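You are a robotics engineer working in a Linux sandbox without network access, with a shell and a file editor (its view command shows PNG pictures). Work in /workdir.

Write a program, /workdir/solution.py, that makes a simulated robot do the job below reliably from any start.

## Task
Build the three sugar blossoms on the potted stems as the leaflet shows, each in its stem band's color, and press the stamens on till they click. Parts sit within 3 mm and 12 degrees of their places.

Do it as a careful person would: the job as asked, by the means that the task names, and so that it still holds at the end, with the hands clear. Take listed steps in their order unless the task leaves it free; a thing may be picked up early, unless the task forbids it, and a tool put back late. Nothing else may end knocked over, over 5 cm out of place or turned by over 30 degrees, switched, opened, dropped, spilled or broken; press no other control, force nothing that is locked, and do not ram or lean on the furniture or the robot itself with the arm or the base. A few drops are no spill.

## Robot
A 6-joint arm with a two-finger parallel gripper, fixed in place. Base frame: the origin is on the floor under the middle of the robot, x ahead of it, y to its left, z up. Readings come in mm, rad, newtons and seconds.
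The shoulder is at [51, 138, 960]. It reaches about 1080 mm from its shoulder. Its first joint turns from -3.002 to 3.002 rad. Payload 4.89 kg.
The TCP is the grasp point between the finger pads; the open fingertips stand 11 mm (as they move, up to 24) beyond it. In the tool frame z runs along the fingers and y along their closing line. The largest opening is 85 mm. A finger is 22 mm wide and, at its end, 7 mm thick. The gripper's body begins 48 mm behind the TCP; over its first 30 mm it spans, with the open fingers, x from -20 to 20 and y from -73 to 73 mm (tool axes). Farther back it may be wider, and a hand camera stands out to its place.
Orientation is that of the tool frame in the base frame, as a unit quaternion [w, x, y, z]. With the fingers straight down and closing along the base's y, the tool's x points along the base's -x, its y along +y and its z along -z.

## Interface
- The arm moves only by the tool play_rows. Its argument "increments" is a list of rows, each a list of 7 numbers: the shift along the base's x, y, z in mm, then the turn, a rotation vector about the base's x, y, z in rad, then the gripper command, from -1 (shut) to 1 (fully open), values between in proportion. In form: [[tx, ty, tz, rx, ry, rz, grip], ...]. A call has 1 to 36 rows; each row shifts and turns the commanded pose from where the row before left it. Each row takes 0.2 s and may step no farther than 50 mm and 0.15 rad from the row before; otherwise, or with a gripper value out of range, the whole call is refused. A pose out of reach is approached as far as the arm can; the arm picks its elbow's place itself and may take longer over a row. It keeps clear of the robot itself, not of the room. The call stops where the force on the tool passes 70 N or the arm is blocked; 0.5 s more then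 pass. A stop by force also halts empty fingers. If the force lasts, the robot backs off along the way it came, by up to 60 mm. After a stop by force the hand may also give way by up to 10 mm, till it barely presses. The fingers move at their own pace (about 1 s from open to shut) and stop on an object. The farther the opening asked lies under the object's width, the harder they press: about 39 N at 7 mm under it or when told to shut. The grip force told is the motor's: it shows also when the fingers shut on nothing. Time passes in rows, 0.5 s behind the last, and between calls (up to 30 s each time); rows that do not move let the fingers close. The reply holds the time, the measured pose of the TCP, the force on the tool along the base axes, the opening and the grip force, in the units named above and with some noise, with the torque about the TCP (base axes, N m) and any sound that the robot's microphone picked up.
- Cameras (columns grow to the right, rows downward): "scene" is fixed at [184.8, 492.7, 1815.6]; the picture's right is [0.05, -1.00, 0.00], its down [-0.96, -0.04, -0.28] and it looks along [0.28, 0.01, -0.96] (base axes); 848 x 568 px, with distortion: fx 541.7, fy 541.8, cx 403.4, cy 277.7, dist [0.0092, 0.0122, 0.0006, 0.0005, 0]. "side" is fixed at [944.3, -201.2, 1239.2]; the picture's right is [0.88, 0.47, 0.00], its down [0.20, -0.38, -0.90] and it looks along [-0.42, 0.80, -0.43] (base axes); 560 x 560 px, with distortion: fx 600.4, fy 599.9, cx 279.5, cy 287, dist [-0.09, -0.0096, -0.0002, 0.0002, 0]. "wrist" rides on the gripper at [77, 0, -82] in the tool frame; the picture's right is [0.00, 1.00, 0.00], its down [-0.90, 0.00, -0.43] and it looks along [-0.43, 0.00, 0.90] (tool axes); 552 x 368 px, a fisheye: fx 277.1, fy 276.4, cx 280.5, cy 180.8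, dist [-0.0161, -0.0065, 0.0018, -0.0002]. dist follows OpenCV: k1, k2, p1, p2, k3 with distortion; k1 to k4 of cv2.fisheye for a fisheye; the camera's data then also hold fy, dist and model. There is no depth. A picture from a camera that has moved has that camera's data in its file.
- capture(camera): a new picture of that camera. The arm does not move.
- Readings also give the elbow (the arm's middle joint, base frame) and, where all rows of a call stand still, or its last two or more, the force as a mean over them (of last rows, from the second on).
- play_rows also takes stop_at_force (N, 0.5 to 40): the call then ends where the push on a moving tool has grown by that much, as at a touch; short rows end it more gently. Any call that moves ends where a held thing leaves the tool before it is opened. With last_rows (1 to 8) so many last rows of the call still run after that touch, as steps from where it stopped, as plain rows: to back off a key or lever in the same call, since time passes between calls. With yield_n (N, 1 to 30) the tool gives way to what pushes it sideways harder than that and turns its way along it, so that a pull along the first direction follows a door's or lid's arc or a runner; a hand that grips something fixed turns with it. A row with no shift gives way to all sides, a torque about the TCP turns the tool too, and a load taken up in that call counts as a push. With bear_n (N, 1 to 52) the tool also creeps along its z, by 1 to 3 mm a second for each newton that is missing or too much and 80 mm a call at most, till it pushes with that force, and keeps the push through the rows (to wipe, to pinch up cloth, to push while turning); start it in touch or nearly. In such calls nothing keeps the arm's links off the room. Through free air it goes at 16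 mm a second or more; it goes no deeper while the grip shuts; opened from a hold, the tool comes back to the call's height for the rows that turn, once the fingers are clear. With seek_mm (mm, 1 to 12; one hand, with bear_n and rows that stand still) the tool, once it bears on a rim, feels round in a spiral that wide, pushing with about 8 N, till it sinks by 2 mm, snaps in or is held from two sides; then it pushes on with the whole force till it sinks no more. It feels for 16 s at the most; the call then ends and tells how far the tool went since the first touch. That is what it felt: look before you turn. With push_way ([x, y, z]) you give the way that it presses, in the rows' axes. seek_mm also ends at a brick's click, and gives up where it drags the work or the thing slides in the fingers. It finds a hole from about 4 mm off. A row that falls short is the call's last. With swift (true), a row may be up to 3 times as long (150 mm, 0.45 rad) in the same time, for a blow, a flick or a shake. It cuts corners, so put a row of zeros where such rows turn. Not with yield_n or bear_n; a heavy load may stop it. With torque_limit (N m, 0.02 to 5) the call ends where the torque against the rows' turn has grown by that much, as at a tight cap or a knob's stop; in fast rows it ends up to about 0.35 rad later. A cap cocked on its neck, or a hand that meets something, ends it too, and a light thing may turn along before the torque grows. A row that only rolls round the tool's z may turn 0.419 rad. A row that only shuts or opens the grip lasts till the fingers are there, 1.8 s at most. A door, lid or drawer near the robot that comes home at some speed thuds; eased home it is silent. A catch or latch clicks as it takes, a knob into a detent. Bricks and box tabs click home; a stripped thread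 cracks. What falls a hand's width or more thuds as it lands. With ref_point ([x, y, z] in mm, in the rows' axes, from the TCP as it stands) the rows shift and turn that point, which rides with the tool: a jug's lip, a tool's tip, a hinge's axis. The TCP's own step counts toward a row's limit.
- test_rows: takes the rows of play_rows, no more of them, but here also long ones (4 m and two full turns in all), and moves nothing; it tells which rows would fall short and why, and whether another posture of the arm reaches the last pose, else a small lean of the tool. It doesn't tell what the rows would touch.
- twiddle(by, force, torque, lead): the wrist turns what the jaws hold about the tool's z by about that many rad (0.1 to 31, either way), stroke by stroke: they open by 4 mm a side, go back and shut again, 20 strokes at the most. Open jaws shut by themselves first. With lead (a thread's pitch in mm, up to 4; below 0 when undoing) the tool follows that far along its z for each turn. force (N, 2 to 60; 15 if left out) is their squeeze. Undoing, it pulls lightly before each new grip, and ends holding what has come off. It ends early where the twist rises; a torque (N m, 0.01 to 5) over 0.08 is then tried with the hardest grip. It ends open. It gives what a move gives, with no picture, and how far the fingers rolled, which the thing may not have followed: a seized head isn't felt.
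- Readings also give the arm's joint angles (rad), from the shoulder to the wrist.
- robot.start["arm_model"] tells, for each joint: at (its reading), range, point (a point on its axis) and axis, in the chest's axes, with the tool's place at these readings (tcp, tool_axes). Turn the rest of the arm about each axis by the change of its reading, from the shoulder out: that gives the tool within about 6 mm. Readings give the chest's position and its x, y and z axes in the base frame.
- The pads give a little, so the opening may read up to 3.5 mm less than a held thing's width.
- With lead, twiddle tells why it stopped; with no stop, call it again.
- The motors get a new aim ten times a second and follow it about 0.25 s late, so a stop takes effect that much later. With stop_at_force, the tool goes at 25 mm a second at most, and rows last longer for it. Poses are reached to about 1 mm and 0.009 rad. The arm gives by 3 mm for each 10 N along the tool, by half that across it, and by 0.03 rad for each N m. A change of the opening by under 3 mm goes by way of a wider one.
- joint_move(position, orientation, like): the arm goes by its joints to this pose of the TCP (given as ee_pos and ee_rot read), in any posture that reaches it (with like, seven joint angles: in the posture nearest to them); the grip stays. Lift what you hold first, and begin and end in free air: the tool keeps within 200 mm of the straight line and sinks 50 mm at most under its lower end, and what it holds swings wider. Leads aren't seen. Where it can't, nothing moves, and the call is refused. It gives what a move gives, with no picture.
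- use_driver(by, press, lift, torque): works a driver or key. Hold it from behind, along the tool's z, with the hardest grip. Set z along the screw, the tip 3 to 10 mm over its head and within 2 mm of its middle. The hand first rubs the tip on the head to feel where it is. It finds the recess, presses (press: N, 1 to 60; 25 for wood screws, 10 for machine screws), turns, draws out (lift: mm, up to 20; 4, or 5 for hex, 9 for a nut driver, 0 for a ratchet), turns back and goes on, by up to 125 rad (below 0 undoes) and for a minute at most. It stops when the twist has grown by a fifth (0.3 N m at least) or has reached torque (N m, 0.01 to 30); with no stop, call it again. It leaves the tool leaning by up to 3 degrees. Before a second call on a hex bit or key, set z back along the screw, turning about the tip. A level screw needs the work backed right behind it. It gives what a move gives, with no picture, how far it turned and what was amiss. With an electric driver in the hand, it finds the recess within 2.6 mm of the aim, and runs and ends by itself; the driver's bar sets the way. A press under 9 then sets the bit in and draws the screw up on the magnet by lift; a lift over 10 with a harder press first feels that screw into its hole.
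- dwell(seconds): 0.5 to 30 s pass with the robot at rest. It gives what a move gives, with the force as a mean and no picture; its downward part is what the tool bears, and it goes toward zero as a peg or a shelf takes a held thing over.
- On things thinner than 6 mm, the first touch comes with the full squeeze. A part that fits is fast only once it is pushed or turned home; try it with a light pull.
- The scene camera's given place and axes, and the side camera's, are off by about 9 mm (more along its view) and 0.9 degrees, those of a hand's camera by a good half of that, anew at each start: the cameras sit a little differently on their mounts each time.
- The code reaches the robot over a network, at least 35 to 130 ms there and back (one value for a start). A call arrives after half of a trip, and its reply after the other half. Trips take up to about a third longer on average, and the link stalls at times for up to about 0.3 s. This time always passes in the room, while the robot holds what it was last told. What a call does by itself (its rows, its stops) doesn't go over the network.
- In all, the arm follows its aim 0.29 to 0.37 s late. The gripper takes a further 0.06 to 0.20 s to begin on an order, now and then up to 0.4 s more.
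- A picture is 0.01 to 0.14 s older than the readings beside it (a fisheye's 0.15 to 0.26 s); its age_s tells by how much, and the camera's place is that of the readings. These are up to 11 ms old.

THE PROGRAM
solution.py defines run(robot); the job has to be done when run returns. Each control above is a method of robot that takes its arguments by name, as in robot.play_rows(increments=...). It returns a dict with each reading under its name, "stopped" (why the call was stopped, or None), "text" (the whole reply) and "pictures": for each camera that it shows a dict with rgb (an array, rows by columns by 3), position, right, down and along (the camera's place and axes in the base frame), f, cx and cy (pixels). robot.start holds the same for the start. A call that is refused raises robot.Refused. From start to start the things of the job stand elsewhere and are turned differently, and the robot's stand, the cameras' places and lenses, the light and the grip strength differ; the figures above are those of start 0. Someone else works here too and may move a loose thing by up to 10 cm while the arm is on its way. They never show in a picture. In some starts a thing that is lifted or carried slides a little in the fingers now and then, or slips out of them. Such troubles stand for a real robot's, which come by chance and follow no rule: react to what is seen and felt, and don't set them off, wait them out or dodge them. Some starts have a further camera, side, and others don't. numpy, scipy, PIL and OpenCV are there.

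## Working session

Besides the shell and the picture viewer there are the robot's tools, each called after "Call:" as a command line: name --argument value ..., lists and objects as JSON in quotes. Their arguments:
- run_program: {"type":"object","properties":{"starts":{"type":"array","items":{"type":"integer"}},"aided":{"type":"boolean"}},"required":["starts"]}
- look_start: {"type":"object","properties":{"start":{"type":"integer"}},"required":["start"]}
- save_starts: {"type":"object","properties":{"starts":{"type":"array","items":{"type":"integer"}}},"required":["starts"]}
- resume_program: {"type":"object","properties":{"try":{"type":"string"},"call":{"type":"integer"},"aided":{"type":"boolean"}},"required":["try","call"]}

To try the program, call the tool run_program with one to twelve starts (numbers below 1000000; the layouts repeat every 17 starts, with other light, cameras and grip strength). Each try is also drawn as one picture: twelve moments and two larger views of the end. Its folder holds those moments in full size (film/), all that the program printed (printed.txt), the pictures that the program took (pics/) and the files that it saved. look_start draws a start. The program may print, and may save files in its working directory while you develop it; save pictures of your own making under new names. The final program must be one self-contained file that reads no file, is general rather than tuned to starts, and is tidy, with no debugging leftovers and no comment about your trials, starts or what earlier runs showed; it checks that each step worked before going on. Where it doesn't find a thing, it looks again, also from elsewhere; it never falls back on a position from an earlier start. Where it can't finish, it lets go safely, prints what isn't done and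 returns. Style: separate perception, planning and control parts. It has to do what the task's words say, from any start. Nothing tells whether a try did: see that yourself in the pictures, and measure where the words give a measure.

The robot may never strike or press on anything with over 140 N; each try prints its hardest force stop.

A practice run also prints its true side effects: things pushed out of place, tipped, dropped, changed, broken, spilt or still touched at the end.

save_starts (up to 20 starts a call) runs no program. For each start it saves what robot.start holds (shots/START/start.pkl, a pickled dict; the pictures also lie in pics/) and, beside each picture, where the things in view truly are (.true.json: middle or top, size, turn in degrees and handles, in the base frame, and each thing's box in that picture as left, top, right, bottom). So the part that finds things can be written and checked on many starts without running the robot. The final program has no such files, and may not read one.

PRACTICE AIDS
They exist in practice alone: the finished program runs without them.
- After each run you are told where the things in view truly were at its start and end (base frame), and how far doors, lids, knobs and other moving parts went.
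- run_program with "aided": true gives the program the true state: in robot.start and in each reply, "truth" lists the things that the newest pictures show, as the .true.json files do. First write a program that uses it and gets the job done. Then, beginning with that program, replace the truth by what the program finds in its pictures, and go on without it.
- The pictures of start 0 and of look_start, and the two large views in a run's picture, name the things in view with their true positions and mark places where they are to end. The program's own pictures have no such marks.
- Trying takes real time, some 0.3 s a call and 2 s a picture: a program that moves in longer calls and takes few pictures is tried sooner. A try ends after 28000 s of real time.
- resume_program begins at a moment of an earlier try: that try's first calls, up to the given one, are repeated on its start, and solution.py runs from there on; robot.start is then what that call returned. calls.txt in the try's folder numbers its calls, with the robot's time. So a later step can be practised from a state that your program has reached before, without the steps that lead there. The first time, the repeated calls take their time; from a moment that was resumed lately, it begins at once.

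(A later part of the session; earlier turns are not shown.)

```bash
cd /workdir; cat src/20_view.py src/27_loose.py
```

```text
# ======================================================================================
# Perception
# ======================================================================================

# Colour classes: log(red / green) and log(blue / green), and their spreads.
CHROMA = {
    "green": ((-0.29, -0.72), (0.18, 0.29)),
    "soil": ((-0.14, -0.43), (0.12, 0.15)),
    "yellow": ((0.20, -1.40), (0.13, 0.38)),
    "white": ((0.03, -0.14), (0.10, 0.13)),
    "pale": ((-0.02, -0.30), (0.11, 0.20)),
    "pink": ((0.56, 0.10), (0.22, 0.16)),
    "purple": ((0.21, 0.42), (0.14, 0.22)),
}
PAPER = np.array([0.06, -0.12])
NO_FACES = np.zeros((0, 3, 3))


def sample(image, pixels):
    pixels = pixels.astype(np.float32)
    return cv2.remap(image, pixels[..., 0], pixels[..., 1], cv2.INTER_LINEAR)


class View:
    """One picture, with the camera's pose and the faces (the hand's, say) that stand in its way."""

    def __init__(self, picture):
        self.rgb = picture["rgb"].astype(np.float32)
        self.fisheye = picture.get("model") == "fisheye"
        self.focal = np.array([picture["f"], picture.get("fy", picture["f"])])
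        self.centre = np.array([picture["cx"], picture["cy"]])
        self.dist = np.array(picture.get("dist", np.zeros(5)), float)
        axes = np.array([picture["right"], picture["down"], picture["along"]], float).T
        self.given_pose = make_pose(picture["position"], Rotation.from_matrix(axes).as_matrix())
        self.pose = self.given_pose
        self.cast = np.zeros(2)
        self.obstacles = NO_FACES
        self.shaded = False         # whether what matters in it may be too dark to show its colour
        self.cache = {}

    def placed(self, pose, obstacles):
        """The same picture for work in the tool's frame, in the shade of the hand."""
        other = copy.copy(self)
        other.pose, other.obstacles, other.shaded, other.cache = pose, obstacles, True, {}
        return other

    @property
    def eye(self):
        return self.pose[:3, 3]

    def project(self, points):
        local = (points - self.eye) @ self.pose[:3, :3]
        flat, depth, k = local[..., :2], local[..., 2:], self.dist
        off_axis = np.maximum(np.linalg.norm(flat, axis=-1, keepdims=True), 1e-9)
        angle = np.arctan2(off_axis, depth)
        if self.fisheye:
            image = flat / off_axis * angle * np.polyval(np.r_[k[3::-1], 1], angle ** 2)
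        else:
            image = flat / np.maximum(depth, 1e-3)
            r2, mixed = np.sum(image ** 2, axis=-1, keepdims=True), np.prod(image, axis=-1, keepdims=True)
            image = (image * np.polyval([k[4], k[1], k[0], 1], r2) + 2 * mixed * k[2:4]
                     + (r2 + 2 * image ** 2) * k[3:1:-1])
        return np.where(angle < (1.02 if self.fisheye else 0.95), self.centre + self.focal * image, -100.0)

    def local_rays(self, pixels):
        matrix = np.array([[self.focal[0], 0, self.centre[0]], [0, self.focal[1], self.centre[1]], [0, 0, 1]])
        undistort = cv2.fisheye.undistortPoints if self.fisheye else cv2.undistortPoints
        flat = undistort(np.array(pixels, float).reshape(-1, 1, 2), matrix, self.dist).reshape(-1, 2)
        return unit(np.c_[flat, np.ones(len(flat))])

    def point_at(self, pixels, height):
        rays = self.local_rays(pixels) @ self.pose[:3, :3].T
        return self.eye + rays * (height - self.eye[2]) / np.minimum(rays[:, 2:], -1e-3)

    def shows(self, pixels, margin=4):
        rows, columns = self.rgb.shape[:2]
        return np.all((pixels > margin) & (pixels < (columns - margin, rows - margin)), axis=-1)

    def sees(self, points, obstacles=NO_FACES, slack=1.0):
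        """Which points lie in the picture and are not hidden."""
        seen = self.shows(self.project(points))
        seen[seen] = unobstructed(self.eye, points[seen], np.r_[self.obstacles, obstacles], slack)
        return seen

    def cached(self, key, make):
        if key not in self.cache:
            self.cache[key] = make()
        return self.cache[key]

    def clear_part(self):
        """A mask of the pixels that look past the obstacles and through the lens."""
        def make():
            rows, columns = self.rgb.shape[:2]
            pixels = np.mgrid[2:columns:4, 2:rows:4].T
            points = carry(self.pose, 2000 * self.local_rays(pixels))
            clear = self.shows(self.project(points), 0) & unobstructed(self.eye, points, self.obstacles)
            return cv2.resize(clear.reshape(pixels.shape[:2]).astype(np.float32), (columns, rows))
        return self.cached("clear", make)

    def chroma(self):
        def make():
            tone = np.log(cv2.GaussianBlur(self.rgb, (0, 0), 0.8) + 2)
            return tone[..., ::2] - tone[..., 1:2] - self.cast.astype(np.float32)
        return self.cached("chroma", make)

    def likeness(self, colour):
        """How well each pixel fits a colour class, from 0 to 1."""
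        def make():
            if colour == "petal":
                return np.max([self.likeness(name) for name in PETAL_COLOURS], axis=0)
            mean, spread = np.array(CHROMA[colour], np.float32)
            distance = np.sum(((self.chroma() - mean) / spread) ** 2, axis=-1)
            lit = np.clip(self.rgb.max(axis=-1) / 3 - 1, 0, 1)
            likeness = lit / (1 + (distance / 2) ** 2)
            if self.shaded:
                brightness = cv2.blur(self.rgb.mean(axis=-1), (2, 2)) / np.percentile(self.rgb, 75)
                likeness = np.maximum(likeness, 0.7 * np.clip(2 - 3.3 * brightness, 0, 1).astype(np.float32))
            return likeness
        return self.cached(colour, make)

    def gradients(self):
        """Relative changes of brightness and hue per pixel, along the columns and along the rows."""
        def make():
            sharp = cv2.GaussianBlur(self.rgb, (0, 0), 0.7)
            level = cv2.GaussianBlur(self.rgb, (0, 0), 2.5) + 10
            mix = np.array([[0.33, 0.34, 0.33], [1.3, -1.3, 0.0], [-0.5, -0.5, 1.0]], np.float32)
            return [(cv2.Sobel(sharp, cv2.CV_32F, dx, 1 - dx) / (8 * level)) @ mix.T for dx in (1, 0)]
        return self.cached("gradients", make)


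def unobstructed(eye, points, faces, slack=1.0):
    """Which points the eye sees past the triangles."""
    if not len(faces) or not len(points):
        return np.ones(len(points), bool)
    rays, corners = points - eye, faces - eye
    rays = (rays - slack * unit(rays)).astype(np.float32)
    walls = np.cross(corners, np.roll(corners, -1, axis=1))
    volume = np.sum(walls[:, 0] * corners[:, 2], axis=1)
    walls = (walls / np.where(np.abs(volume) < 1e-6, np.inf, volume)[:, None, None]).astype(np.float32)
    clear = []
    for block in np.array_split(rays, len(rays) * len(faces) // 500000 + 1):
        a, b, c = (block @ walls[:, side].T for side in range(3))
        clear.append(~np.any((a > 0) & (b > 0) & (c > 0) & (a + b + c > 1), axis=1))
    return np.concatenate(clear)


Probes = namedtuple("Probes", "points slopes weights offsets strengths pixels normals")
Fit = namedtuple("Fit", "pose score seen spread")
Freedom = namedtuple("Freedom", "twists search doubt")


def probe_edges(view, shape, pose, obstacles, reach):
    """Looks across each visible piece of the outline for the picture's edges, up to reach pixels off."""
    pieces, colours = shape.outline(carry(inverse(pose), view.eye))
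    points, steps, inward = carry(pose, pieces[:, 0]), pieces[:, 1] @ pose[:3, :3].T, pieces[:, 2] @ pose[:3, :3].T
    keep = view.sees(points, np.r_[carry(pose, shape.faces), obstacles])
    if not keep.any():
        return None
    points, steps, inward, colours = points[keep], steps[keep], inward[keep], colours[keep]
    pixels = view.project(points)
    jacobian = np.stack([view.project(points + 0.01 * axis) - pixels for axis in np.eye(3)], axis=-1) / 0.01
    along = np.einsum("nij,nj->ni", jacobian, steps)
    tangents = unit(along)
    normals = tangents[:, ::-1] * [1, -1]
    depth = np.einsum("ni,nij,nj->n", normals, jacobian, inward)
    normals *= np.where(depth > 0, -1, 1)[:, None]
    weights = np.minimum(np.linalg.norm(along, axis=1) / 2.5, 1)

    grid = np.arange(-reach - 2, reach + 2.1, 0.5)
    lines = pixels[:, None] + grid[:, None] * normals[:, None]
    gx, gy = (sum(sample(image, lines + side * tangents[:, None]) for side in (-0.8, 0.8)) / 2
              for image in view.gradients())
    across = np.linalg.norm(gx * normals[:, :1, None] + gy * normals[:, 1:, None], axis=-1)
    askew = np.linalg.norm(gx * tangents[:, :1, None] + gy * tangents[:, 1:, None], axis=-1)
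    hue = np.zeros_like(across)
    for colour in set(colours):
        hue[colours == colour] = sample(view.likeness(colour), lines[colours == colour])

    before, here, after = across[:, 3:-5], across[:, 4:-4], across[:, 5:-3]
    peak = (here > before) & (here >= after)
    offsets = grid[4:-4] + 0.25 * (before - after) / np.minimum(before - 2 * here + after, -1e-9) * peak
    strengths = (peak * here ** 2 / (here ** 2 + 0.05 ** 2 + 2 * askew[:, 4:-4] ** 2)
                 * (0.12 + 0.88 * hue[:, 1:-7]) * (1 - 0.5 * hue[:, 8:]))
    best = np.argsort(-strengths, axis=1)[:, :5]
    return Probes(points, np.einsum("ni,nij->nj", normals, jacobian), weights, np.take_along_axis(offsets, best, 1),
                  np.take_along_axis(strengths, best, 1), pixels, normals)


def edge_match(probes, moves, width):
    """For outline pieces moved by so many pixels: how well each meets an edge, and where that edge lies."""
    votes = probes.strengths * np.exp(-0.5 * ((probes.offsets - moves[:, None]) / width) ** 2)
    best = np.argmax(votes, axis=1)[:, None]
    return np.take_along_axis(votes, best, 1)[:, 0], np.take_along_axis(probes.offsets, best, 1)[:, 0]


def search_edges(probes, jacobian, search, cost):
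    """The move, on a grid within +-search, that lays the most outline on edges."""
    pace = np.percentile(np.abs(jacobian), 90, axis=0) * search
    step = max(0.7, (np.prod(2 * pace[pace > 0.5] + 1) / 12000) ** (1 / max(np.sum(pace > 0.5), 1)))
    axes = [np.linspace(-s, s, 2 * int(p / step + 0.5) + 1) if p > step / 2 else [0.0] for s, p in zip(search, pace)]
    moves = np.stack(np.meshgrid(*axes), axis=-1).reshape(-1, len(search))
    limit = int(np.abs(probes.offsets).max()) + 4
    grid = np.arange(-limit, limit + 0.1, 0.5)
    table = np.stack([edge_match(probes, np.full(len(jacobian), at), 0.5 + 0.6 * step)[0] for at in grid], axis=1)
    table = (table * probes.weights[:, None]).astype(np.float32)
    index = np.clip((moves @ jacobian.T).astype(np.float32) * 2 + (2 * limit + 0.5), 0, len(grid) - 1).astype(np.int32)
    return moves[np.argmax(table[np.arange(len(table)), index].sum(axis=1) - cost(moves))]


def fit_edges(shape, pose, views, freedom, obstacles=NO_FACES):
    """Moves a shape so that its outline lies on the edges in the views.

    freedom holds the twists that the shape may make (rows; outer axes), how far to search along each
    and how far the first pose is in doubt along each.
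    """
    twists, search, doubt = (np.array(item, float) for item in freedom)
    total, size = np.zeros(len(twists)), np.linalg.norm(shape.edges[:, 0], axis=1).max()
    travel = np.linalg.norm(search * (np.linalg.norm(twists[:, :3], axis=1) + size * np.linalg.norm(twists[:, 3:], axis=1)))
    for wide in (True, False, False):
        found = [probe_edges(view, shape, pose, obstacles,
                             int(np.clip(view.focal[0] * travel / np.linalg.norm(pose[:3, 3] - view.eye), 4, 24))
                             if wide else 3) for view in views]
        if not any(found):
            return Fit(pose, 0.0, 0.0, doubt)
        probes = Probes(*(np.concatenate(field) for field in zip(*filter(None, found))))
        jacobian = np.c_[probes.slopes, np.cross(probes.points - pose[:3, 3], probes.slopes)] @ twists.T
        move = np.zeros(len(twists))
        if wide:
            move = search_edges(probes, jacobian, search, lambda moves: 0.3 * np.sum((moves / doubt) ** 2, axis=1))
        for width in (1.4, 1.0, 1.0) if wide else (1.0, 0.7, 0.7, 0.7):
            votes, offsets = edge_match(probes, jacobian @ move, width)
            weighted = jacobian.T * (probes.weights * votes) / 0.5 ** 2
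            information = weighted @ jacobian + np.diag(doubt ** -2)
            move = np.linalg.solve(information, weighted @ offsets - total / doubt ** 2)
        pose, total = twisted(pose, move @ twists), total + move
    seen = probes.weights.sum()
    return Fit(pose, probes.weights @ votes / max(seen, 8), seen, np.sqrt(np.diag(np.linalg.inv(information))))



def paint(view, points, width):
    """A mask of the pixels round the points; width is in mm."""
    mask = np.zeros(view.rgb.shape[:2], np.float32)
    pixels = view.project(points)
    seen = view.shows(pixels, 0)
    if not seen.any():
        return mask
    mask[pixels[seen, 1].astype(int), pixels[seen, 0].astype(int)] = 1
    size = int(width * view.focal[0] / np.median(np.linalg.norm(points[seen] - view.eye, axis=1))) // 2 * 2 + 3
    return cv2.dilate(mask, np.ones((size, size)))


def unexplained(view, colour, known):
    """A mask of the pixels that show neither the hand nor one of the known (colour, points) of this colour."""
    mask = view.clear_part()
    for other, points in known:
        if other == colour:
            mask = mask * (1 - paint(view, points, 4))
    return mask


def colour_in_space(views, colour, known, points, blur):
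    """How well all the views that see each point agree that it has the colour, and how many see it."""
    total, count = 0, 0
    for view in views:
        sigma = blur * view.focal[0] / np.linalg.norm(points.reshape(-1, 3).mean(axis=0) - view.eye)
        image = cv2.GaussianBlur(view.likeness(colour) * unexplained(view, colour, known), (0, 0), sigma)
        pixels = view.project(points)
        seen = view.shows(pixels) * sample(view.clear_part(), pixels)
        total, count = total + seen * np.log(sample(image, pixels) + 0.06), count + seen
    return np.maximum(np.exp(total / np.maximum(count, 1e-3)) - 0.06, 0) * (count > 0.5), count


def spot_loose(part, views, known, earlier_views, earlier_known, centre, radius):
    """Places round the centre that show the part's colour and did not at first, the likeliest first."""
    blur = min(radius_of(part.kind) / 3, 6)
    plane = grid(centre - (radius, radius, 0), centre + (radius, radius, 0), 4)
    points = plane + np.r_[6:40:8, 46:200:12][:, None, None] * UP
    now, count = colour_in_space(views, part.colour, known, points, blur)
    before, _ = colour_in_space(earlier_views, part.colour, earlier_known, points, blur)
    scores, points = ((now - before) * np.clip(count - 1, 0, 1.5)).ravel(), points.reshape(-1, 3)
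    places = []
    while len(places) < 4 and scores.max() > 0.08:
        places.append(points[np.argmax(scores)])
        note("candidate", part, scores.max(), places[-1])
        scores[np.linalg.norm((points - places[-1]) * (1, 1, 0.4), axis=1) < 12 + radius_of(part.kind)] = 0
    return places


def all_attitudes(kind):
    """Turns that cover every way that a part may lie."""
    spins = [0] if kind is STAMEN else np.arange(0, kind.period, 18)
    return [turn("ZYZ", [way, tilt, spin - way]) for tilt in np.linspace(0, 180, 9) for spin in spins
            for way in np.linspace(0, 360, int(15 * np.sin(np.radians(tilt))) + 1, endpoint=False)]


def match_silhouettes(part, views, known, place):
    """For each attitude, the pose near a place in which the part best covers its colour, with a score up to 1."""
    size = radius_of(part.kind)
    cell, reach = size / 14, 0.6 * size + 6
    body = part_solid(part.kind, round(cell * 0.8, 1)) - middle_of(part.kind)
    shifts = grid(-reach * np.ones(3), reach * np.ones(3), cell)
    slack = int(1.8 * reach / cell) + 1
    patches = []
    for view in views:
        across = unit(np.cross(place - view.eye, view.pose[:3, 0]))
        axes = np.array([across, unit(np.cross(place - view.eye, across))])
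        pixels = view.project(place + cell * np.mgrid[-slack - 15:slack + 16, -slack - 15:slack + 16].transpose(1, 2, 0) @ axes)
        worth = (np.minimum(2 * view.likeness(part.colour), 1) - 0.4) * unexplained(view, part.colour, known)
        patches.append((axes, sample(worth, pixels), tuple(np.round(shifts @ axes.T / cell + slack).astype(int).T)))
    matches = []
    for attitude in all_attitudes(part.kind):
        total, area = 0, 0
        for axes, patch, cells in patches:
            mask = np.zeros((31, 31), np.float32)
            mask[tuple(np.round(body @ (axes @ attitude).T / cell + 15).astype(int).T)] = 1
            total, area = total + cv2.matchTemplate(patch, mask, cv2.TM_CCORR)[cells], area + mask.sum()
        pose = make_pose(place + shifts[np.argmax(total)] - attitude @ middle_of(part.kind), attitude)
        matches.append((total.max(), total.max() / (0.6 * area), pose))
    return [match[1:] for match in sorted(matches, key=lambda match: -match[0])]


def fit_loose(part, views, known, place):
    """The pose of a part that lies anyhow near a place, or None if the views do not show it there."""
    starts = []
    for cover, pose in match_silhouettes(part, views, known, place):
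        alike = [other for _, other in starts if other[:3, 2] @ pose[:3, 2] > 0.6]
        if len(alike) < 5 and len(starts) < 16:
            starts.append((cover, pose))
    fits = []
    for cover, pose in starts:
        turns = pose[:3, :3].T[:2 if part.kind is STAMEN else 3]
        twists = np.r_[np.eye(6)[:3], np.c_[np.cross(turns, -pose[:3, :3] @ middle_of(part.kind)), turns]]
        search = np.r_[1.5, 1.5, 2.5, 0.2, 0.2, 0.17][:len(twists)]
        for share in (1, 0.4):
            fit = fit_edges(part.shape, pose, views, Freedom(twists, share * search, 2 * search))
            pose = fit.pose
        fits.append((fit.score + 0.3 * cover, cover, fit))
    _, cover, fit = max(fits, key=lambda entry: entry[0])
    note("loose", part, "cover", cover, "edge", fit.score, carry(fit.pose, middle_of(part.kind)), tilt_of(fit.pose),
         sorted({(round(tilt_of(f.pose) / 10) * 10, round(float(w), 2)) for w, _, f in fits}, key=lambda x: -x[1])[:5])
    return fit.pose if fit.score > 0.17 and cover > 0.3 else None
```

```bash
cd /workdir; cat src/25_find.py
```

```text
def planar(search, turn_search, height_doubt=0.05):
    """The freedom of a thing that stands upright."""
    spin = np.radians(turn_search)
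    return Freedom(np.eye(6)[[0, 1, 2, 5]], [search, search, 0, spin], [search, search, height_doubt, spin + 1e-4])


def colour_score(shape, pose, views, obstacles=NO_FACES):
    """How much better the shape's spots show its colours than its gaps do, and what share of them is seen."""
    points, signs, colours = carry(pose, shape.spots[:, :3]), shape.spots[:, 3], np.array(shape.spot_colours)
    sums, counts = np.zeros(len(points)), np.zeros(len(points))
    for view in views:
        seen, pixels = view.sees(points, np.r_[carry(pose, shape.faces), obstacles], 8.0), view.project(points)
        for colour in set(colours[seen]):
            chosen = seen & (colours == colour)
            sums[chosen] += sample(view.likeness(colour), pixels[None, chosen])[0]
        counts += seen
    spot, gap = (sums[signs == sign].sum() / max(counts[signs == sign].sum(), 1) for sign in (1, -1))
    return spot - gap, np.mean(counts[signs > 0] > 0)


def find_by_colour(shape, views, centre, radius, step, yaws):
    """The upright pose within radius of centre, with one of the yaws, at which the shape's colours fit best."""
    spots = shape.spots
    weights = spots[:, 3] / np.where(spots[:, 3] > 0, np.sum(spots[:, 3] > 0), np.sum(spots[:, 3] < 0))
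    inner, border = int(radius / step), int(np.linalg.norm(spots[:, :2], axis=1).max() / step) + 2
    axis = step * np.arange(-inner - border, inner + border + 1)
    plane = np.stack(np.meshgrid(axis, axis, [0.0], indexing="ij"), axis=-1)[:, :, 0] + centre
    levels = 6 * np.round(spots[:, 2] / 6)
    maps = {}
    for level in set(levels):
        pixels = [view.project(plane + level * UP) for view in views]
        seen = [view.shows(at) * sample(view.clear_part(), at) for view, at in zip(views, pixels)]
        for colour in set(itertools.compress(shape.spot_colours, levels == level)):
            total = sum(sample(view.likeness(colour), at) * mask for view, at, mask in zip(views, pixels, seen))
            maps[colour, level] = cv2.GaussianBlur(total / np.maximum(sum(seen), 1), (0, 0), 0.7)
    best, size = (-np.inf, None), 2 * inner + 1
    for yaw in yaws:
        cells = border + np.round(spots[:, :3] @ turn("z", yaw).T / step).astype(int)
        total = sum(np.float32(weight) * maps[colour, level][i:i + size, j:j + size]
                    for weight, colour, level, (i, j, _) in zip(weights, shape.spot_colours, levels, cells))
        i, j = np.unravel_index(np.argmax(total), total.shape)
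        if total[i, j] > best[0]:
            best = total[i, j], upright(plane[border + i, border + j], yaw)
    return best


def find_upright(shape, views, centre, radius):
    """Searches by colour over all yaws, first coarsely and then finely."""
    _, pose = find_by_colour(shape, views, centre, radius, 4.0, np.arange(0, 360, 4.0))
    return find_by_colour(shape, views, pose[:3, 3], 8, 1.5, yaw_of(pose) + np.arange(-5, 5.1, 1.0))


def read_colours(shapes_by_colour, poses, views):
    """Gives each of three things another of the three petal colours."""
    scores = [{colour: colour_score(shapes_by_colour(colour), pose, views)[0] for colour in PETAL_COLOURS}
              for pose in poses]
    return max(itertools.permutations(PETAL_COLOURS),
               key=lambda colours: sum(score[colour] for score, colour in zip(scores, colours)))


def key_points(view):
    grey = np.log(view.rgb.mean(axis=-1) + 8)
    grey = np.clip(128 + 170 * (grey - cv2.GaussianBlur(grey, (0, 0), 12)), 0, 255).astype(np.uint8)
    mask = cv2.erode((view.clear_part() > 0.9).astype(np.uint8), np.ones((13, 13)))
    points, marks = cv2.SIFT_create(1500, contrastThreshold=0.02, enable_precise_upscale=True).detectAndCompute(grey, mask)
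    if len(points) < 2:
        return None
    return view.local_rays([point.pt for point in points]), np.sqrt(marks / marks.sum(axis=1, keepdims=True))


Matches = namedtuple("Matches", "views rays")


def match_views(views):
    """Pairs of views that show the same small mark, and the rays to it in the two cameras' frames."""
    found = [key_points(view) for view in views]
    pairs, rays = [], []
    for i, j in itertools.combinations([index for index, points in enumerate(found) if points], 2):
        for near, far in cv2.BFMatcher().knnMatch(found[i][1], found[j][1], k=2):
            if near.distance < 0.75 * far.distance:
                pairs.append((i, j))
                rays.append((found[i][0][near.queryIdx], found[j][0][near.trainIdx]))
    return Matches(np.array(pairs, int).reshape(-1, 2), np.array(rays).reshape(-1, 2, 3))


def matched_rays(matches, poses):
    """For cameras at these poses: the first camera's place, the way to the second, and both rays."""
    first, second = poses[matches.views[:, 0]], poses[matches.views[:, 1]]
    a, b = (np.einsum("nij,nj->ni", pose[:, :3, :3], matches.rays[:, side]) for side, pose in enumerate((first, second)))
    return first[:, :3, 3], second[:, :3, 3] - first[:, :3, 3], a, b


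def calibrate_mount(views, matches):
    """How the hand camera really sits relative to its given pose, or None if the matches do not tell."""
    given = np.array([view.given_pose for view in views])

    def epipolar_errors(twist):
        _, baseline, a, b = matched_rays(matches, given @ twisted(np.eye(4), twist))
        planes = np.cross(unit(baseline), a), np.cross(unit(baseline), b)
        return views[0].focal[0] * np.sum(planes[0] * b, axis=1) / np.sqrt(np.sum(np.square(planes), axis=(0, 2)) + 1e-9)

    twist, usual = np.zeros(6), np.array([4, 4, 4, 0.01, 0.01, 0.01])
    for limit, scale in ((15, 2.0), (3, 0.5), (1.2, 0.3)):
        good = np.abs(epipolar_errors(twist)) < limit
        twist = least_squares(lambda x: np.r_[epipolar_errors(x)[good], 0.2 * x / usual], twist,
                              loss="cauchy", f_scale=scale, x_scale=usual).x
    return twisted(np.eye(4), twist) if good.sum() >= 80 and np.all(np.abs(twist) < 6 * usual) else None


def find_leaflet(views, matches):
    """Points that cover the leaflet: the slanted plane on which most of the raised marks lie."""
    eye, baseline, a, b = matched_rays(matches, np.array([view.pose for view in views]))
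    normal = np.cross(a, b)
    parallax = np.linalg.norm(normal, axis=1)
    along = np.sum(np.cross(baseline, b) * normal, axis=1) / np.maximum(parallax, 1e-6) ** 2
    points = eye + along[:, None] * a
    points = points[(parallax > 0.15) & (np.abs(np.sum(baseline * unit(normal), axis=1)) < 0.003 * along)
                    & (points[:, 2] > DESK_HEIGHT + 20)]
    if len(points) < 30:
        return np.zeros((0, 3))
    trios = points[np.random.default_rng(0).integers(len(points), size=(300, 3))]
    normals = unit(np.cross(trios[:, 1] - trios[:, 0], trios[:, 2] - trios[:, 0]))
    near = np.abs(points @ normals.T - np.sum(normals * trios[:, 0], axis=1)) < 2.5
    points = points[near[:, np.argmax(near.sum(axis=0) * (np.abs(np.abs(normals[:, 2]) - 0.5) < 0.3))]]
    middle = points.mean(axis=0)
    normal = np.linalg.svd(points - middle, full_matrices=False)[2][2]
    across = unit(np.cross(UP, normal * np.sign(normal[2])))
    upward = np.cross(normal * np.sign(normal[2]), across)
    sheet = make_pose(middle - upward * (middle[2] - DESK_HEIGHT) / upward[2], np.c_[across, upward, np.cross(across, upward)])
    left, right = np.percentile(carry(inverse(sheet), points)[:, 0], [0.5, 99.5])
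    width, height = LEAFLET_SIZE
    return carry(sheet, grid((min(right - width + 10, left), 0, 0), (max(left + width - 10, right), height, 0), 10))


def colour_cast(views, leaflet):
    """The tint of light and camera, from the leaflet's paper."""
    tints = [sample(view.chroma(), view.project(leaflet[None, view.sees(leaflet)]))[0]
             for view in views if view.sees(leaflet).any()]
    return np.clip(np.median(np.concatenate(tints), axis=0) - PAPER, -0.2, 0.2) if tints else np.zeros(2)


class Part:
    """A sugar part. local is its pose on its stand, or in the base frame while it has none."""

    def __init__(self, kind, colour, stand, local):
        self.kind, self.colour, self.stand, self.local = kind, colour, stand, local
        self.home = stand, local

    def __str__(self):
        return f"{self.colour} {self.kind.name}"

    @property
    def shape(self):
        return part_shape(self.kind, self.colour)

    @property
    def pose(self):
        return self.stand.pose @ self.local if self.stand else self.local

    def put(self, stand, pose):
        self.stand, self.local = stand, inverse(stand.pose) @ pose if stand else pose


class Stand:
    """A loose thing that carries parts: the pot or a board."""

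    def __init__(self, name, body, solid):
        self.name, self.body, self.solid, self.pose = name, body, solid, None


class Scene:
    """What is known of the pot, the boards and the parts."""

    def __init__(self):
        self.pot = Stand("pot", pot_shape(["petal"] * 3), pot_solid())
        self.bands = None
        self.boards = [Stand(name, Shape(), board_solid(pins)) for name, pins in BOARDS.items()]
        self.leaflet = np.zeros((0, 3))
        plain = {LEAVES: "green", CALYX: "green", STAMEN: "yellow"}
        self.parts = [Part(kind, plain.get(kind, "petal"), board, upright((x, y, POST_HEIGHT)))
                      for board in self.boards for kind, x, y in BOARDS[board.name]]

    def parts_on(self, stand, but=None):
        return [part for part in self.parts if part.stand is stand and part is not but]

    def shape_of(self, stand, but=None):
        shape = Shape().add(stand.body)
        for part in self.parts_on(stand, but):
            shape.add(part.shape, part.local, gaps=stand is not self.pot)
        return shape

    def solid(self, but=None):
        """Points on all that the hand has to keep off."""
        stands = [carry(stand.pose, stand.solid) for stand in [self.pot] + self.boards]
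        parts = [carry(part.pose, part_solid(part.kind)) for part in self.parts if part is not but and part.local is not None]
        return np.concatenate(stands + parts + [self.leaflet])

    def collar(self, stem):
        return self.pot.pose @ upright(COLLARS[stem])

    def seat(self, kind, stem):
        return self.collar(stem) @ upright(kind.seat * UP)

    def discover(self, stand, views, centre, radius):
        """Searches for a stand round a centre; tells whether it was found."""
        shape = self.shape_of(stand)
        score, pose = find_upright(shape, views, centre, radius)
        note("discover", stand.name, score, pose[:3, 3], yaw_of(pose))
        return score > 0.22 and self.confirm(stand, views, pose, planar(4, 3, 1.0 if stand.pose is None else 0.01))

    def confirm(self, stand, views, pose, freedom):
        """Fits a stand near a pose and keeps the fit if both its edges and its colours agree with the views."""
        shape = self.shape_of(stand)
        fit = fit_edges(shape, pose, views, freedom)
        score, share = colour_score(shape, fit.pose, views)
        note("confirm", stand.name, "edge", fit.score, fit.seen, "colour", score, share, fit.pose[:3, 3], yaw_of(fit.pose))
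        if fit.score < 0.17 or score < 0.35 or (share < 0.15 and fit.seen < 100):
            return False
        stand.pose = fit.pose
        return True

    def stays(self, stand, view):
        """Whether a close view shows a stand where it was."""
        fit = fit_edges(self.shape_of(stand), stand.pose, [view], planar(3, 2))
        note("stays", stand.name, fit.score, fit.seen, twist_between(stand.pose, fit.pose)[[0, 1, 5]] * [1, 1, 57])
        return fit.score > 0.14

    def track(self, stand, views):
        """Follows a stand that may have been nudged or moved since it was last seen."""
        return (self.confirm(stand, views, stand.pose, planar(4, 3))
                or self.discover(stand, views, stand.pose[:3, 3], 140))

    def read_band_colours(self, views):
        self.bands = read_colours(stem_shape, [self.collar(stem) for stem in range(3)], views)
        self.pot.body = pot_shape(self.bands)

    def read_ring_colours(self, views):
        for kind in (LARGE_RING, SMALL_RING):
            rings = [part for part in self.parts if part.kind is kind]
            colours = read_colours(functools.partial(part_shape, kind), [ring.pose for ring in rings], views)
            for ring, colour in zip(rings, colours):
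                ring.colour = colour

    def measure_part(self, part, views, height_search=0.0):
        """Fits an upright part at any spin; returns the fit, or None if the views do not show it there."""
        others = carry(part.stand.pose, self.shape_of(part.stand, but=part).faces) if part.stand else NO_FACES
        spins = [0.0] if part.kind is STAMEN else np.arange(0, part.kind.period, 12.0 if part.kind.period < 90 else 20.0)
        search = [2.5, 2.5, height_search, 0 if part.kind is STAMEN else np.radians(10)]
        freedom = Freedom(np.eye(6)[[0, 1, 2, 5]], search, [2, 2, 0.3 + height_search, 1e-4 + 2 * search[3]])
        start = upright(part.pose[:3, 3], yaw_of(part.pose))
        fits = [fit_edges(part.shape, start @ upright((0, 0, 0), wrap(spin, part.kind.period)), views, freedom, others)
                for spin in spins]
        fit = max(fits, key=lambda fit: fit.score)
        score, share = colour_score(part.shape, fit.pose, views, others)
        note("part", part, "edge", fit.score, fit.seen, "colour", score, share, "moved", fit.pose[:3, 3] - start[:3, 3],
             wrap(yaw_of(fit.pose) - yaw_of(start), part.kind.period), np.array([f.score for f in fits]))
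        return fit if fit.score > 0.12 and (score > 0.25 or part.stand is self.pot) else None

    def spin_error(self, part):
        return abs(wrap(yaw_of(part.pose) - yaw_of(self.pot.pose), part.kind.period)) * (part.kind is not STAMEN)

    def measure_spindle(self, stem, views):
        """The collar's pose, from that stem's own outline."""
        parts = Shape()
        for part in self.parts_on(self.pot):
            parts.add(part.shape, part.pose)
        collar = self.collar(stem)
        fit = fit_edges(stem_shape(self.bands[stem]), collar, views,
                        Freedom(np.eye(6)[:3], [1.5, 1.5, 0], [0.7, 0.7, 0.3]), parts.faces)
        note("spindle", stem, "edge", fit.score, fit.seen, "moved", fit.pose[:3, 3] - collar[:3, 3], fit.spread)
        return fit.pose


def measure_held(part, held, view, fresh):
    """Fits a held part's pose in the tool's frame, from a view in that frame.

    One camera cannot tell a shift across the pads from one along them. A part that was just gripped is
    as high as it stood; later it moves by sliding down.
    """
    down = unit(-held[:3, 2] * (1, 0, 1))
    twists = np.r_[np.eye(6)[:1], [np.r_[down, 0, 0, 0]], np.eye(6)[[1, 4, 3, 5]]]
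    search = [2.5, 0, 0.8, 0, 0, 0] if fresh else [0, 2, 0, 0.15, 0, 0]
    doubt = [1.5, 0.15, 0.6, 0.04, 0.02, 0.05] if fresh else [0.15, 2, 0.3, 0.08, 0.02, 0.05]
    count = 3 if part.kind is STAMEN else 6
    fits = [fit_edges(part.shape, shifted(held, slide * down), [view], Freedom(twists[:count], search[:count], doubt[:count]))
            for slide in ([0] if fresh else [0, 4, 8, 12, -4])]
    fit = max(fits, key=lambda fit: fit.score * (1.25 if fit is fits[0] else 1))
    note("held", part, fresh, "edge", fit.score, np.array([f.score for f in fits]), twist_between(held, fit.pose) * [1, 1, 1, 57, 57, 57])
    return fit
```

```bash
cd /workdir; cat src/30_plan.py src/40_arm.py
```

```text
# ======================================================================================
# Planning
# ======================================================================================

FINGERS_DOWN = np.diag([-1.0, 1.0, -1.0])
TRANSIT_HEIGHT = DESK_HEIGHT + 258      # hand and load pass over the finished blossoms
FULL_OPENING = 85.0
RELEASE_PLAY = 6.0
LINK_RADIUS = 60.0
LEAST_GAP = 6.0


def tool_axes(yaw, pitch=0.0):
    """Fingers down, closing across the bearing yaw, with the camera behind them; pitch swings them forward."""
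    return turn("ZY", [yaw, -pitch]) @ FINGERS_DOWN


def tool_yaw(tool):
    return bearing(tool[:3, 1]) - 90


def tool_pitch(tool):
    return np.degrees(np.arcsin(tool[:3, 2] @ heading(tool_yaw(tool))))


class Reach:
    """What the arm can reach in its present posture, from the joints' description."""

    def __init__(self, start):
        model, chest = start["arm_model"], np.array(start["chest position"], float)
        points, across = np.array(model["point"], float), np.array(model["axis"][1], float)
        self.shoulder = chest + points[0]
        self.upper_arm, self.forearm = (np.linalg.norm(np.cross(points[a] - points[b], across)) for a, b in ((3, 0), (4, 3)))
        self.offset = (points[5] - points[0]) @ across
        tool_z = np.array(model["tool_axes"], float)[2]
        self.wrist = np.linalg.norm(np.cross(points[6] - points[5], tool_z))
        self.hand = (np.array(model["tcp"]) - points[5]) @ tool_z

    def wrist_joints(self, tool):
        """The first joint's angle, and the places of the three wrist joints relative to the shoulder."""
        last = tool[:3, 3] - self.hand * tool[:3, 2] - self.shoulder
        swing = bearing(last) - np.degrees(np.arcsin(min(self.offset / np.hypot(*last[:2]), 1)))
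        across = heading(swing + 90)
        middle = last - self.wrist * unit(np.cross(tool[:3, 2], across))
        return swing, np.array([middle - self.offset * across, middle, last])

    def swing(self, tool):
        return self.wrist_joints(tool)[0]

    def spare(self, tool):
        """How much farther the arm could stretch."""
        return self.upper_arm + self.forearm - 6 - np.linalg.norm(self.wrist_joints(tool)[1][0])

    def roll(self, tool):
        """About the last joint's angle."""
        return wrap(tool_yaw(tool) - self.swing(tool))

    def allows(self, tool):
        return self.spare(tool) > 0 and abs(self.roll(tool)) < 166

    def links(self, tool):
        """Points along the middle of wrist and forearm."""
        swing, joints = self.wrist_joints(tool)
        stretch = np.linalg.norm(joints[0])
        along = (stretch ** 2 + self.upper_arm ** 2 - self.forearm ** 2) / (2 * stretch)
        bend = np.sqrt(max(self.upper_arm ** 2 - along ** 2, 0))
        elbow = along * unit(joints[0]) + bend * np.cross(unit(joints[0]), heading(swing + 90))
        return self.shoulder + np.r_[np.linspace(elbow, joints[0], 7), np.linspace(joints[0], joints[1], 3), joints[2:]]

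    def pulled_in(self, tool):
        """The pose, drawn toward the robot as far as it takes to reach it."""
        for _ in range(8):
            if self.spare(tool) > -0.3:
                break
            tool = shifted(tool, self.spare(tool) * heading(self.swing(tool)))
        return tool

    def path(self, start, end, step):
        """Poses on the straight way, pulled into reach, turning so that the last joint keeps off its stops."""
        yaws = [self.swing(tool) + self.roll(tool) for tool in (start, end)]
        first, last = (make_pose(tool[:3, 3], turn("z", -yaw) @ tool[:3, :3]) for tool, yaw in zip((start, end), yaws))
        twist = twist_between(first, last)
        swing = np.radians(abs(yaws[1] - yaws[0])) + np.linalg.norm(twist[3:])
        count = int(max(np.linalg.norm(twist[:3]) / step, swing / 0.13)) + 1
        poses = []
        for share in np.arange(1, count + 1) / count:
            pose = twisted(first, share * twist)
            pose[:3, :3] = turn("z", yaws[0] + share * (yaws[1] - yaws[0])) @ pose[:3, :3]
            poses.append(self.pulled_in(pose))
        return poses


def at_height(pose, height):
    return shifted(pose, (height - pose[2, 3]) * UP)


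def clearance(tool, boxes, points):
    """The least distance between boxes on the tool and points in the room, up to 30 mm."""
    local = carry(inverse(tool), points)
    local = local[np.all((local > boxes[:, 0].min(axis=0) - 30) & (local < boxes[:, 1].max(axis=0) + 30), axis=1), None]
    outside = np.maximum(np.maximum(boxes[:, 0] - local, local - boxes[:, 1]), 0)
    return np.sqrt(np.min(np.sum(outside ** 2, axis=-1), initial=30 ** 2))


def width_of(kind):
    return kind.span[1] - kind.span[0]


def approach_opening(kind):
    return min(width_of(kind) + 12, FULL_OPENING)


def lift_off(kind):
    """How far a seated part has to rise to be clear of the spindle."""
    return SPINDLE - kind.seat + 2


def grip_on(kind, spin, flip, pitch, lean, depth):
    """The tool's pose in the part's frame, for one of the grips that its symmetry allows.

    pitch turns the hand about the line between the pads, lean tips that line.
    """
    depth += abs(np.sin(np.radians(lean))) * width_of(kind) / 2 + abs(np.sin(np.radians(pitch))) * min(depth / 2, 6)
    touch = make_pose((0, sum(kind.span) / 2, kind.level), turn("x", lean) @ tool_axes(flip, pitch))
    return upright((0, 0, 0), spin) @ touch @ make_pose((0, 0, depth - finger_reach(width_of(kind))))


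def grip_styles(kind):
    """Ways to hold a part, as (cost, flip, pitch, lean, depth), the plainest first."""
    pitches = [0] + [way * pitch for pitch in (6, 12, 18, 24, 30, 36) for way in (1, -1)]
    depths = [kind.depth] + [depth for depth in (6.0, 3.5) if depth < kind.depth]
    leans = (0, 7, -7, 14, -14) if kind is LEAVES else (0,)
    ease = 9 if kind in (SMALL_RING, STAMEN) else 13
    return sorted(((pitch / ease) ** 2 + (lean / 5) ** 2 + 0.7 * (kind.depth - depth), flip, pitch, lean, depth)
                  for flip, pitch, lean, depth in itertools.product((0, 180), pitches, leans, depths))


Placing = namedtuple("Placing", "cost spin rise")


class Planner:
    """Chooses grips, the hand's pose on a stem and places to look from."""

    def __init__(self, scene, reach):
        self.scene, self.reach = scene, reach

    def round_stem(self, part, stem):
        """The obstacles, without that stem's own blossom."""
        points = self.scene.solid(but=part)
        local = carry(inverse(self.scene.collar(stem)), points)
        return points[(np.linalg.norm(local[:, :2], axis=1) > 39) | (local[:, 2] < -30)]

    def round_part(self, part):
        """The obstacles, with the desk under the part."""
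        below = np.r_[part.pose[:2, 3], DESK_HEIGHT]
        desk = [grid(below - (size, size, 0), below + (size, size, 0), size / 10) for size in (70, 220)]
        return np.concatenate([self.scene.solid(but=part)] + desk)

    def gap(self, tool, opening, points):
        """How far hand and arm stay from the points; the fingers, whose place is known best, count 5 mm more."""
        links = cdist(self.reach.links(tool), points).min() - LINK_RADIUS
        return min(clearance(tool, finger_boxes(opening), points) + 5, clearance(tool, HAND_BOXES, points), links)

    def strain(self, tool, opening, closed, lift, points):
        """What it costs to come down to a pose, the last lift mm plumb; infinite where the arm can't."""
        if not (self.reach.allows(tool) and self.reach.allows(shifted(tool, lift * UP))):
            return np.inf
        gap = self.gap(tool, closed, points)
        for rise in np.arange(0, TRANSIT_HEIGHT - tool[2, 3] + 1, 22.0):
            if gap < LEAST_GAP:
                return np.inf
            gap = min(gap, self.gap(self.reach.pulled_in(shifted(tool, rise * UP)), opening, points))
        outward = abs(wrap(tool_yaw(tool) - bearing(tool[:3, 3] - self.reach.shoulder)))
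        stretch = max(25 - self.reach.spare(shifted(tool, lift * UP)), 0)
        return (outward / 70) ** 2 + (max(16 - gap, 0) / 5) ** 2 + (stretch / 20) ** 2 if gap >= LEAST_GAP else np.inf

    def placing(self, part, stem, held, points):
        """The cheapest way to put a held part on its stem: its spin, and from how high it slides down by itself."""
        kind, width = part.kind, width_of(part.kind)
        best = Placing(np.inf, 0, 0)
        for rise, spin in itertools.product(np.arange(0, max(lift_off(kind) - 9, 1), 13), np.arange(0, 359, kind.period)):
            if rise / 2.5 < best.cost:
                tool = self.scene.seat(kind, stem) @ upright(rise * UP, spin) @ inverse(held)
                cost = rise / 2.5 + self.strain(tool, width + RELEASE_PLAY, width, lift_off(kind) + 8 - rise, points)
                best = min(best, Placing(cost, spin, rise))
        return best

    def choose_grip(self, part, stem):
        """The tool's pose in the part's frame that suits both the pick and the stem, or None."""
        kind, seated = part.kind, part.stand is self.scene.pot
        here = self.round_stem(part, stem) if seated else self.round_part(part)
        there, lift = self.round_stem(part, stem), lift_off(kind) + 4 if seated else 22
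        best = np.inf, None
        for cost, *style in grip_styles(kind):
            if cost >= best[0]:
                break
            cost += self.placing(part, stem, inverse(grip_on(kind, 0, *style)), there).cost
            for spin in np.arange(0, 359, kind.period) if cost < best[0] else ():
                grip = grip_on(kind, spin, *style)
                total = cost + self.strain(part.pose @ grip, approach_opening(kind), width_of(kind), lift, here)
                if total < best[0]:
                    best = total, grip
        note("grip cost", best[0])
        return best[1]

    def choose_placing(self, part, stem, held):
        """As placing, and high enough for the fingers to open clear of the parts below; None if there is no way."""
        placing = self.placing(part, stem, held, self.round_stem(part, stem))
        if np.isinf(placing.cost):
            return None
        tool = self.scene.seat(part.kind, stem) @ upright((0, 0, 0), placing.spin) @ inverse(held)
        boxes = np.r_[finger_boxes(width_of(part.kind) + RELEASE_PLAY), finger_boxes(width_of(part.kind))]
        points = self.scene.solid(but=part)
        rise = next((rise for rise in np.arange(0.8, 8) if clearance(shifted(tool, rise * UP), boxes, points) > 1.2), 8)
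        return placing._replace(rise=max(placing.rise, rise))

    def viewpoint(self, camera, targets, yaw, side, pitches):
        """A pose of the tool, high enough to travel, whose camera sees the targets from side mm across its bearing."""
        best = -np.inf, None
        middle, points = targets.mean(axis=0), self.scene.solid()
        for rank, (pitch, ahead, across) in enumerate(itertools.product(pitches, (10, -15, 35, -50), (side, 1.35 * side))):
            place = middle + ahead * heading(yaw) + across * heading(yaw + 90)
            tool = self.reach.pulled_in(make_pose((*place[:2], TRANSIT_HEIGHT), tool_axes(yaw, pitch)))
            if abs(self.reach.roll(tool)) > 160:
                tool = self.reach.pulled_in(make_pose(tool[:3, 3], turn("z", -np.sign(self.reach.roll(tool)) * 20) @ tool[:3, :3]))
            worth = (10 * camera.sees(carry(inverse(tool), targets)).mean() - 0.04 * rank
                     - np.linalg.norm(tool[:2, 3] - place[:2]) / 40)
            if worth > best[0]:
                worth -= 10 * max(18 - self.gap(tool, FULL_OPENING, points), 0)
            if worth > best[0]:
                best = worth, tool
        return best[1]

    def close_up(self, target, yaw):
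        """A pose of the tool low over a target, or None where there is no room for that."""
        points = self.scene.solid()
        for rise, pitch in itertools.product((65, 95, 130, 170), (0, 12, 24, 36)):
            tool = make_pose(target + rise * UP - (rise - 45) * np.radians(pitch) * heading(yaw), tool_axes(yaw, pitch))
            if np.isfinite(self.strain(tool, FULL_OPENING, FULL_OPENING, 0, points)) and self.gap(tool, FULL_OPENING, points) > 18:
                return tool
        return None

    def overview(self, mount, target, yaw, pitch, distance):
        """A pose of the tool, high enough to travel, whose camera faces the target."""
        camera = make_pose(axes=tool_axes(yaw, pitch)) @ mount
        back = max(distance, (TRANSIT_HEIGHT + camera[2, 3] - target[2]) / max(-camera[2, 2], 0.3))
        return self.reach.pulled_in(make_pose(target - back * camera[:3, 2] - camera[:3, 3], tool_axes(yaw, pitch)))

# ======================================================================================
# Control
# ======================================================================================

FAST, SLOW, CREEP = 36.0, 8.0, 2.5      # mm a row


class Setback(Exception):
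    """A step did not work; the job looks again and repeats it."""


class Unfinished(Exception):
    """The job cannot go on."""


class Arm:
    """Moves the tool to poses, and keeps track of the pose that was last commanded."""

    def __init__(self, robot):
        self.robot, self.reading = robot, robot.start
        self.reach = Reach(robot.start)
        self.bias = np.zeros(3)         # of the reported position, against the hand camera's
        self.aim = self.reported
        self.grip = float(np.clip(2 * self.opening / FULL_OPENING - 1, -1, 1))
        self.clicks = 0

    @property
    def reported(self):
        w, x, y, z = self.reading["ee_rot"]
        return make_pose(self.reading["ee_pos"], Rotation.from_quat([x, y, z, w]).as_matrix())

    @property
    def pose(self):
        return shifted(self.reported, -self.bias)

    @property
    def goal(self):
        return shifted(self.aim, -self.bias)

    @property
    def opening(self):
        return self.reading["grip_width"]

    @property
    def squeezes(self):
        return self.reading["gripper_force"] > 3

    @property
    def force(self):
        mean = re.search(r"mean force: \[(.*?)\]", self.reading["text"])
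        return np.array(mean.group(1).split(",") if mean else self.reading["wrist_force"], float)

    def play(self, poses, rest=0, **options):
        """Runs through the poses, then rests for some rows. Returns why it stopped early, or None."""
        aims = [self.aim] + [shifted(pose, self.bias) for pose in poses]
        twists = []
        for twist in map(twist_between, aims, aims[1:]):
            pieces = int(max(np.linalg.norm(twist[:3]) / 48, np.linalg.norm(twist[3:]) / 0.145)) + 1
            twists += [twist / pieces] * pieces
        twists += [np.zeros(6)] * rest
        for first in range(0, len(twists), 36):
            block = twists[first:first + 36]
            self.reading = self.robot.play_rows(increments=[[*map(float, twist), self.grip] for twist in block], **options)
            self.clicks += bool(re.search("snap|click", str(self.reading.get("heard"))))
            self.aim = functools.reduce(twisted, block, self.aim)
            if self.reading["stopped"] or np.linalg.norm(self.aim[:3, 3] - self.reported[:3, 3]) > 12:
                self.aim = self.reported
                return self.reading["stopped"] or "it fell short"
        return None

    def move(self, tool, step=FAST, rest=0, **options):
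        return self.play(self.reach.path(self.goal, tool, step), rest, **options)

    def shift(self, shift, step=SLOW, rest=0, **options):
        return self.move(shifted(self.goal, shift), step, rest, **options)

    def follow(self, poses, rest=0):
        """A move through free air."""
        stopped = self.play(poses, rest)
        if stopped:
            raise Setback(f"a move was cut short ({stopped})")

    def go(self, tool, step=FAST, rest=0):
        self.follow(self.reach.path(self.goal, tool, step), rest)

    def rise(self):
        if self.goal[2, 3] < TRANSIT_HEIGHT - 4:
            self.go(at_height(self.goal, TRANSIT_HEIGHT))

    def travel(self, tool, rest=0):
        """Goes up, across and down."""
        self.rise()
        poses = self.reach.path(self.goal, at_height(tool, max(TRANSIT_HEIGHT, tool[2, 3])), FAST)
        if tool[2, 3] < TRANSIT_HEIGHT:
            poses += 2 * poses[-1:] + self.reach.path(at_height(tool, TRANSIT_HEIGHT), tool, FAST * 0.7)
        self.follow(poses, rest)

    def align(self, tool, tolerance=0.55, tries=5):
        """Corrects the command till the measured position is on the pose; the arm moves in steps of about 1 mm."""
        for _ in range(tries):
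            error = tool[:3, 3] - self.pose[:3, 3]
            off = np.abs(error) > (tolerance, tolerance, 0.9)
            if not off.any():
                break
            self.shift(0.8 * error * off)

    def ask_opening(self, opening):
        self.grip = float(np.clip(2 * opening / FULL_OPENING - 1, -1, 1))

    def set_opening(self, opening):
        self.ask_opening(opening)
        self.play([], rest=3)


class Camera:
    """The hand camera: takes views and knows how it sits on the tool."""

    def __init__(self, robot, arm):
        self.robot, self.arm = robot, arm
        self.sample = View(robot.start["pictures"]["wrist"])
        self.given_mount = make_pose((76.9, 0.06, -81.6), turn("ZX", [90, -25.485]))
        self.correction = np.eye(4)
        self.cast = np.zeros(2)
        self.biases = []

    @property
    def mount(self):
        return self.given_mount @ self.correction

    def adopt(self, correction, views):
        self.correction = correction
        for view in views:
            view.pose = view.given_pose @ correction

    def balance(self, cast, views):
        self.cast = cast
        for view in views:
            view.cast, view.cache = cast, {}

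    def take(self, load=NO_FACES):
        """A view from where the hand rests; load holds the faces of what it carries, in the tool's frame."""
        view = View(self.robot.capture(camera="wrist")["pictures"]["wrist"])
        view.tool = view.given_pose @ inverse(self.given_mount)
        view.opening, view.cast = self.arm.opening, self.cast
        view.obstacles = carry(view.tool, np.r_[finger_faces(view.opening), load])
        self.biases.append(self.arm.reported[:3, 3] - view.tool[:3, 3])
        self.arm.bias = np.mean(self.biases, axis=0)
        view.pose = shifted(view.tool, (self.arm.pose[:3, 3] - view.tool[:3, 3]) / 2) @ self.mount
        return view

    def on_tool(self, view=None, load=NO_FACES):
        """A view in the tool's frame."""
        opening = view.opening if view else self.arm.opening
        return (view or self.sample).placed(self.mount, np.r_[finger_faces(opening), load])
```

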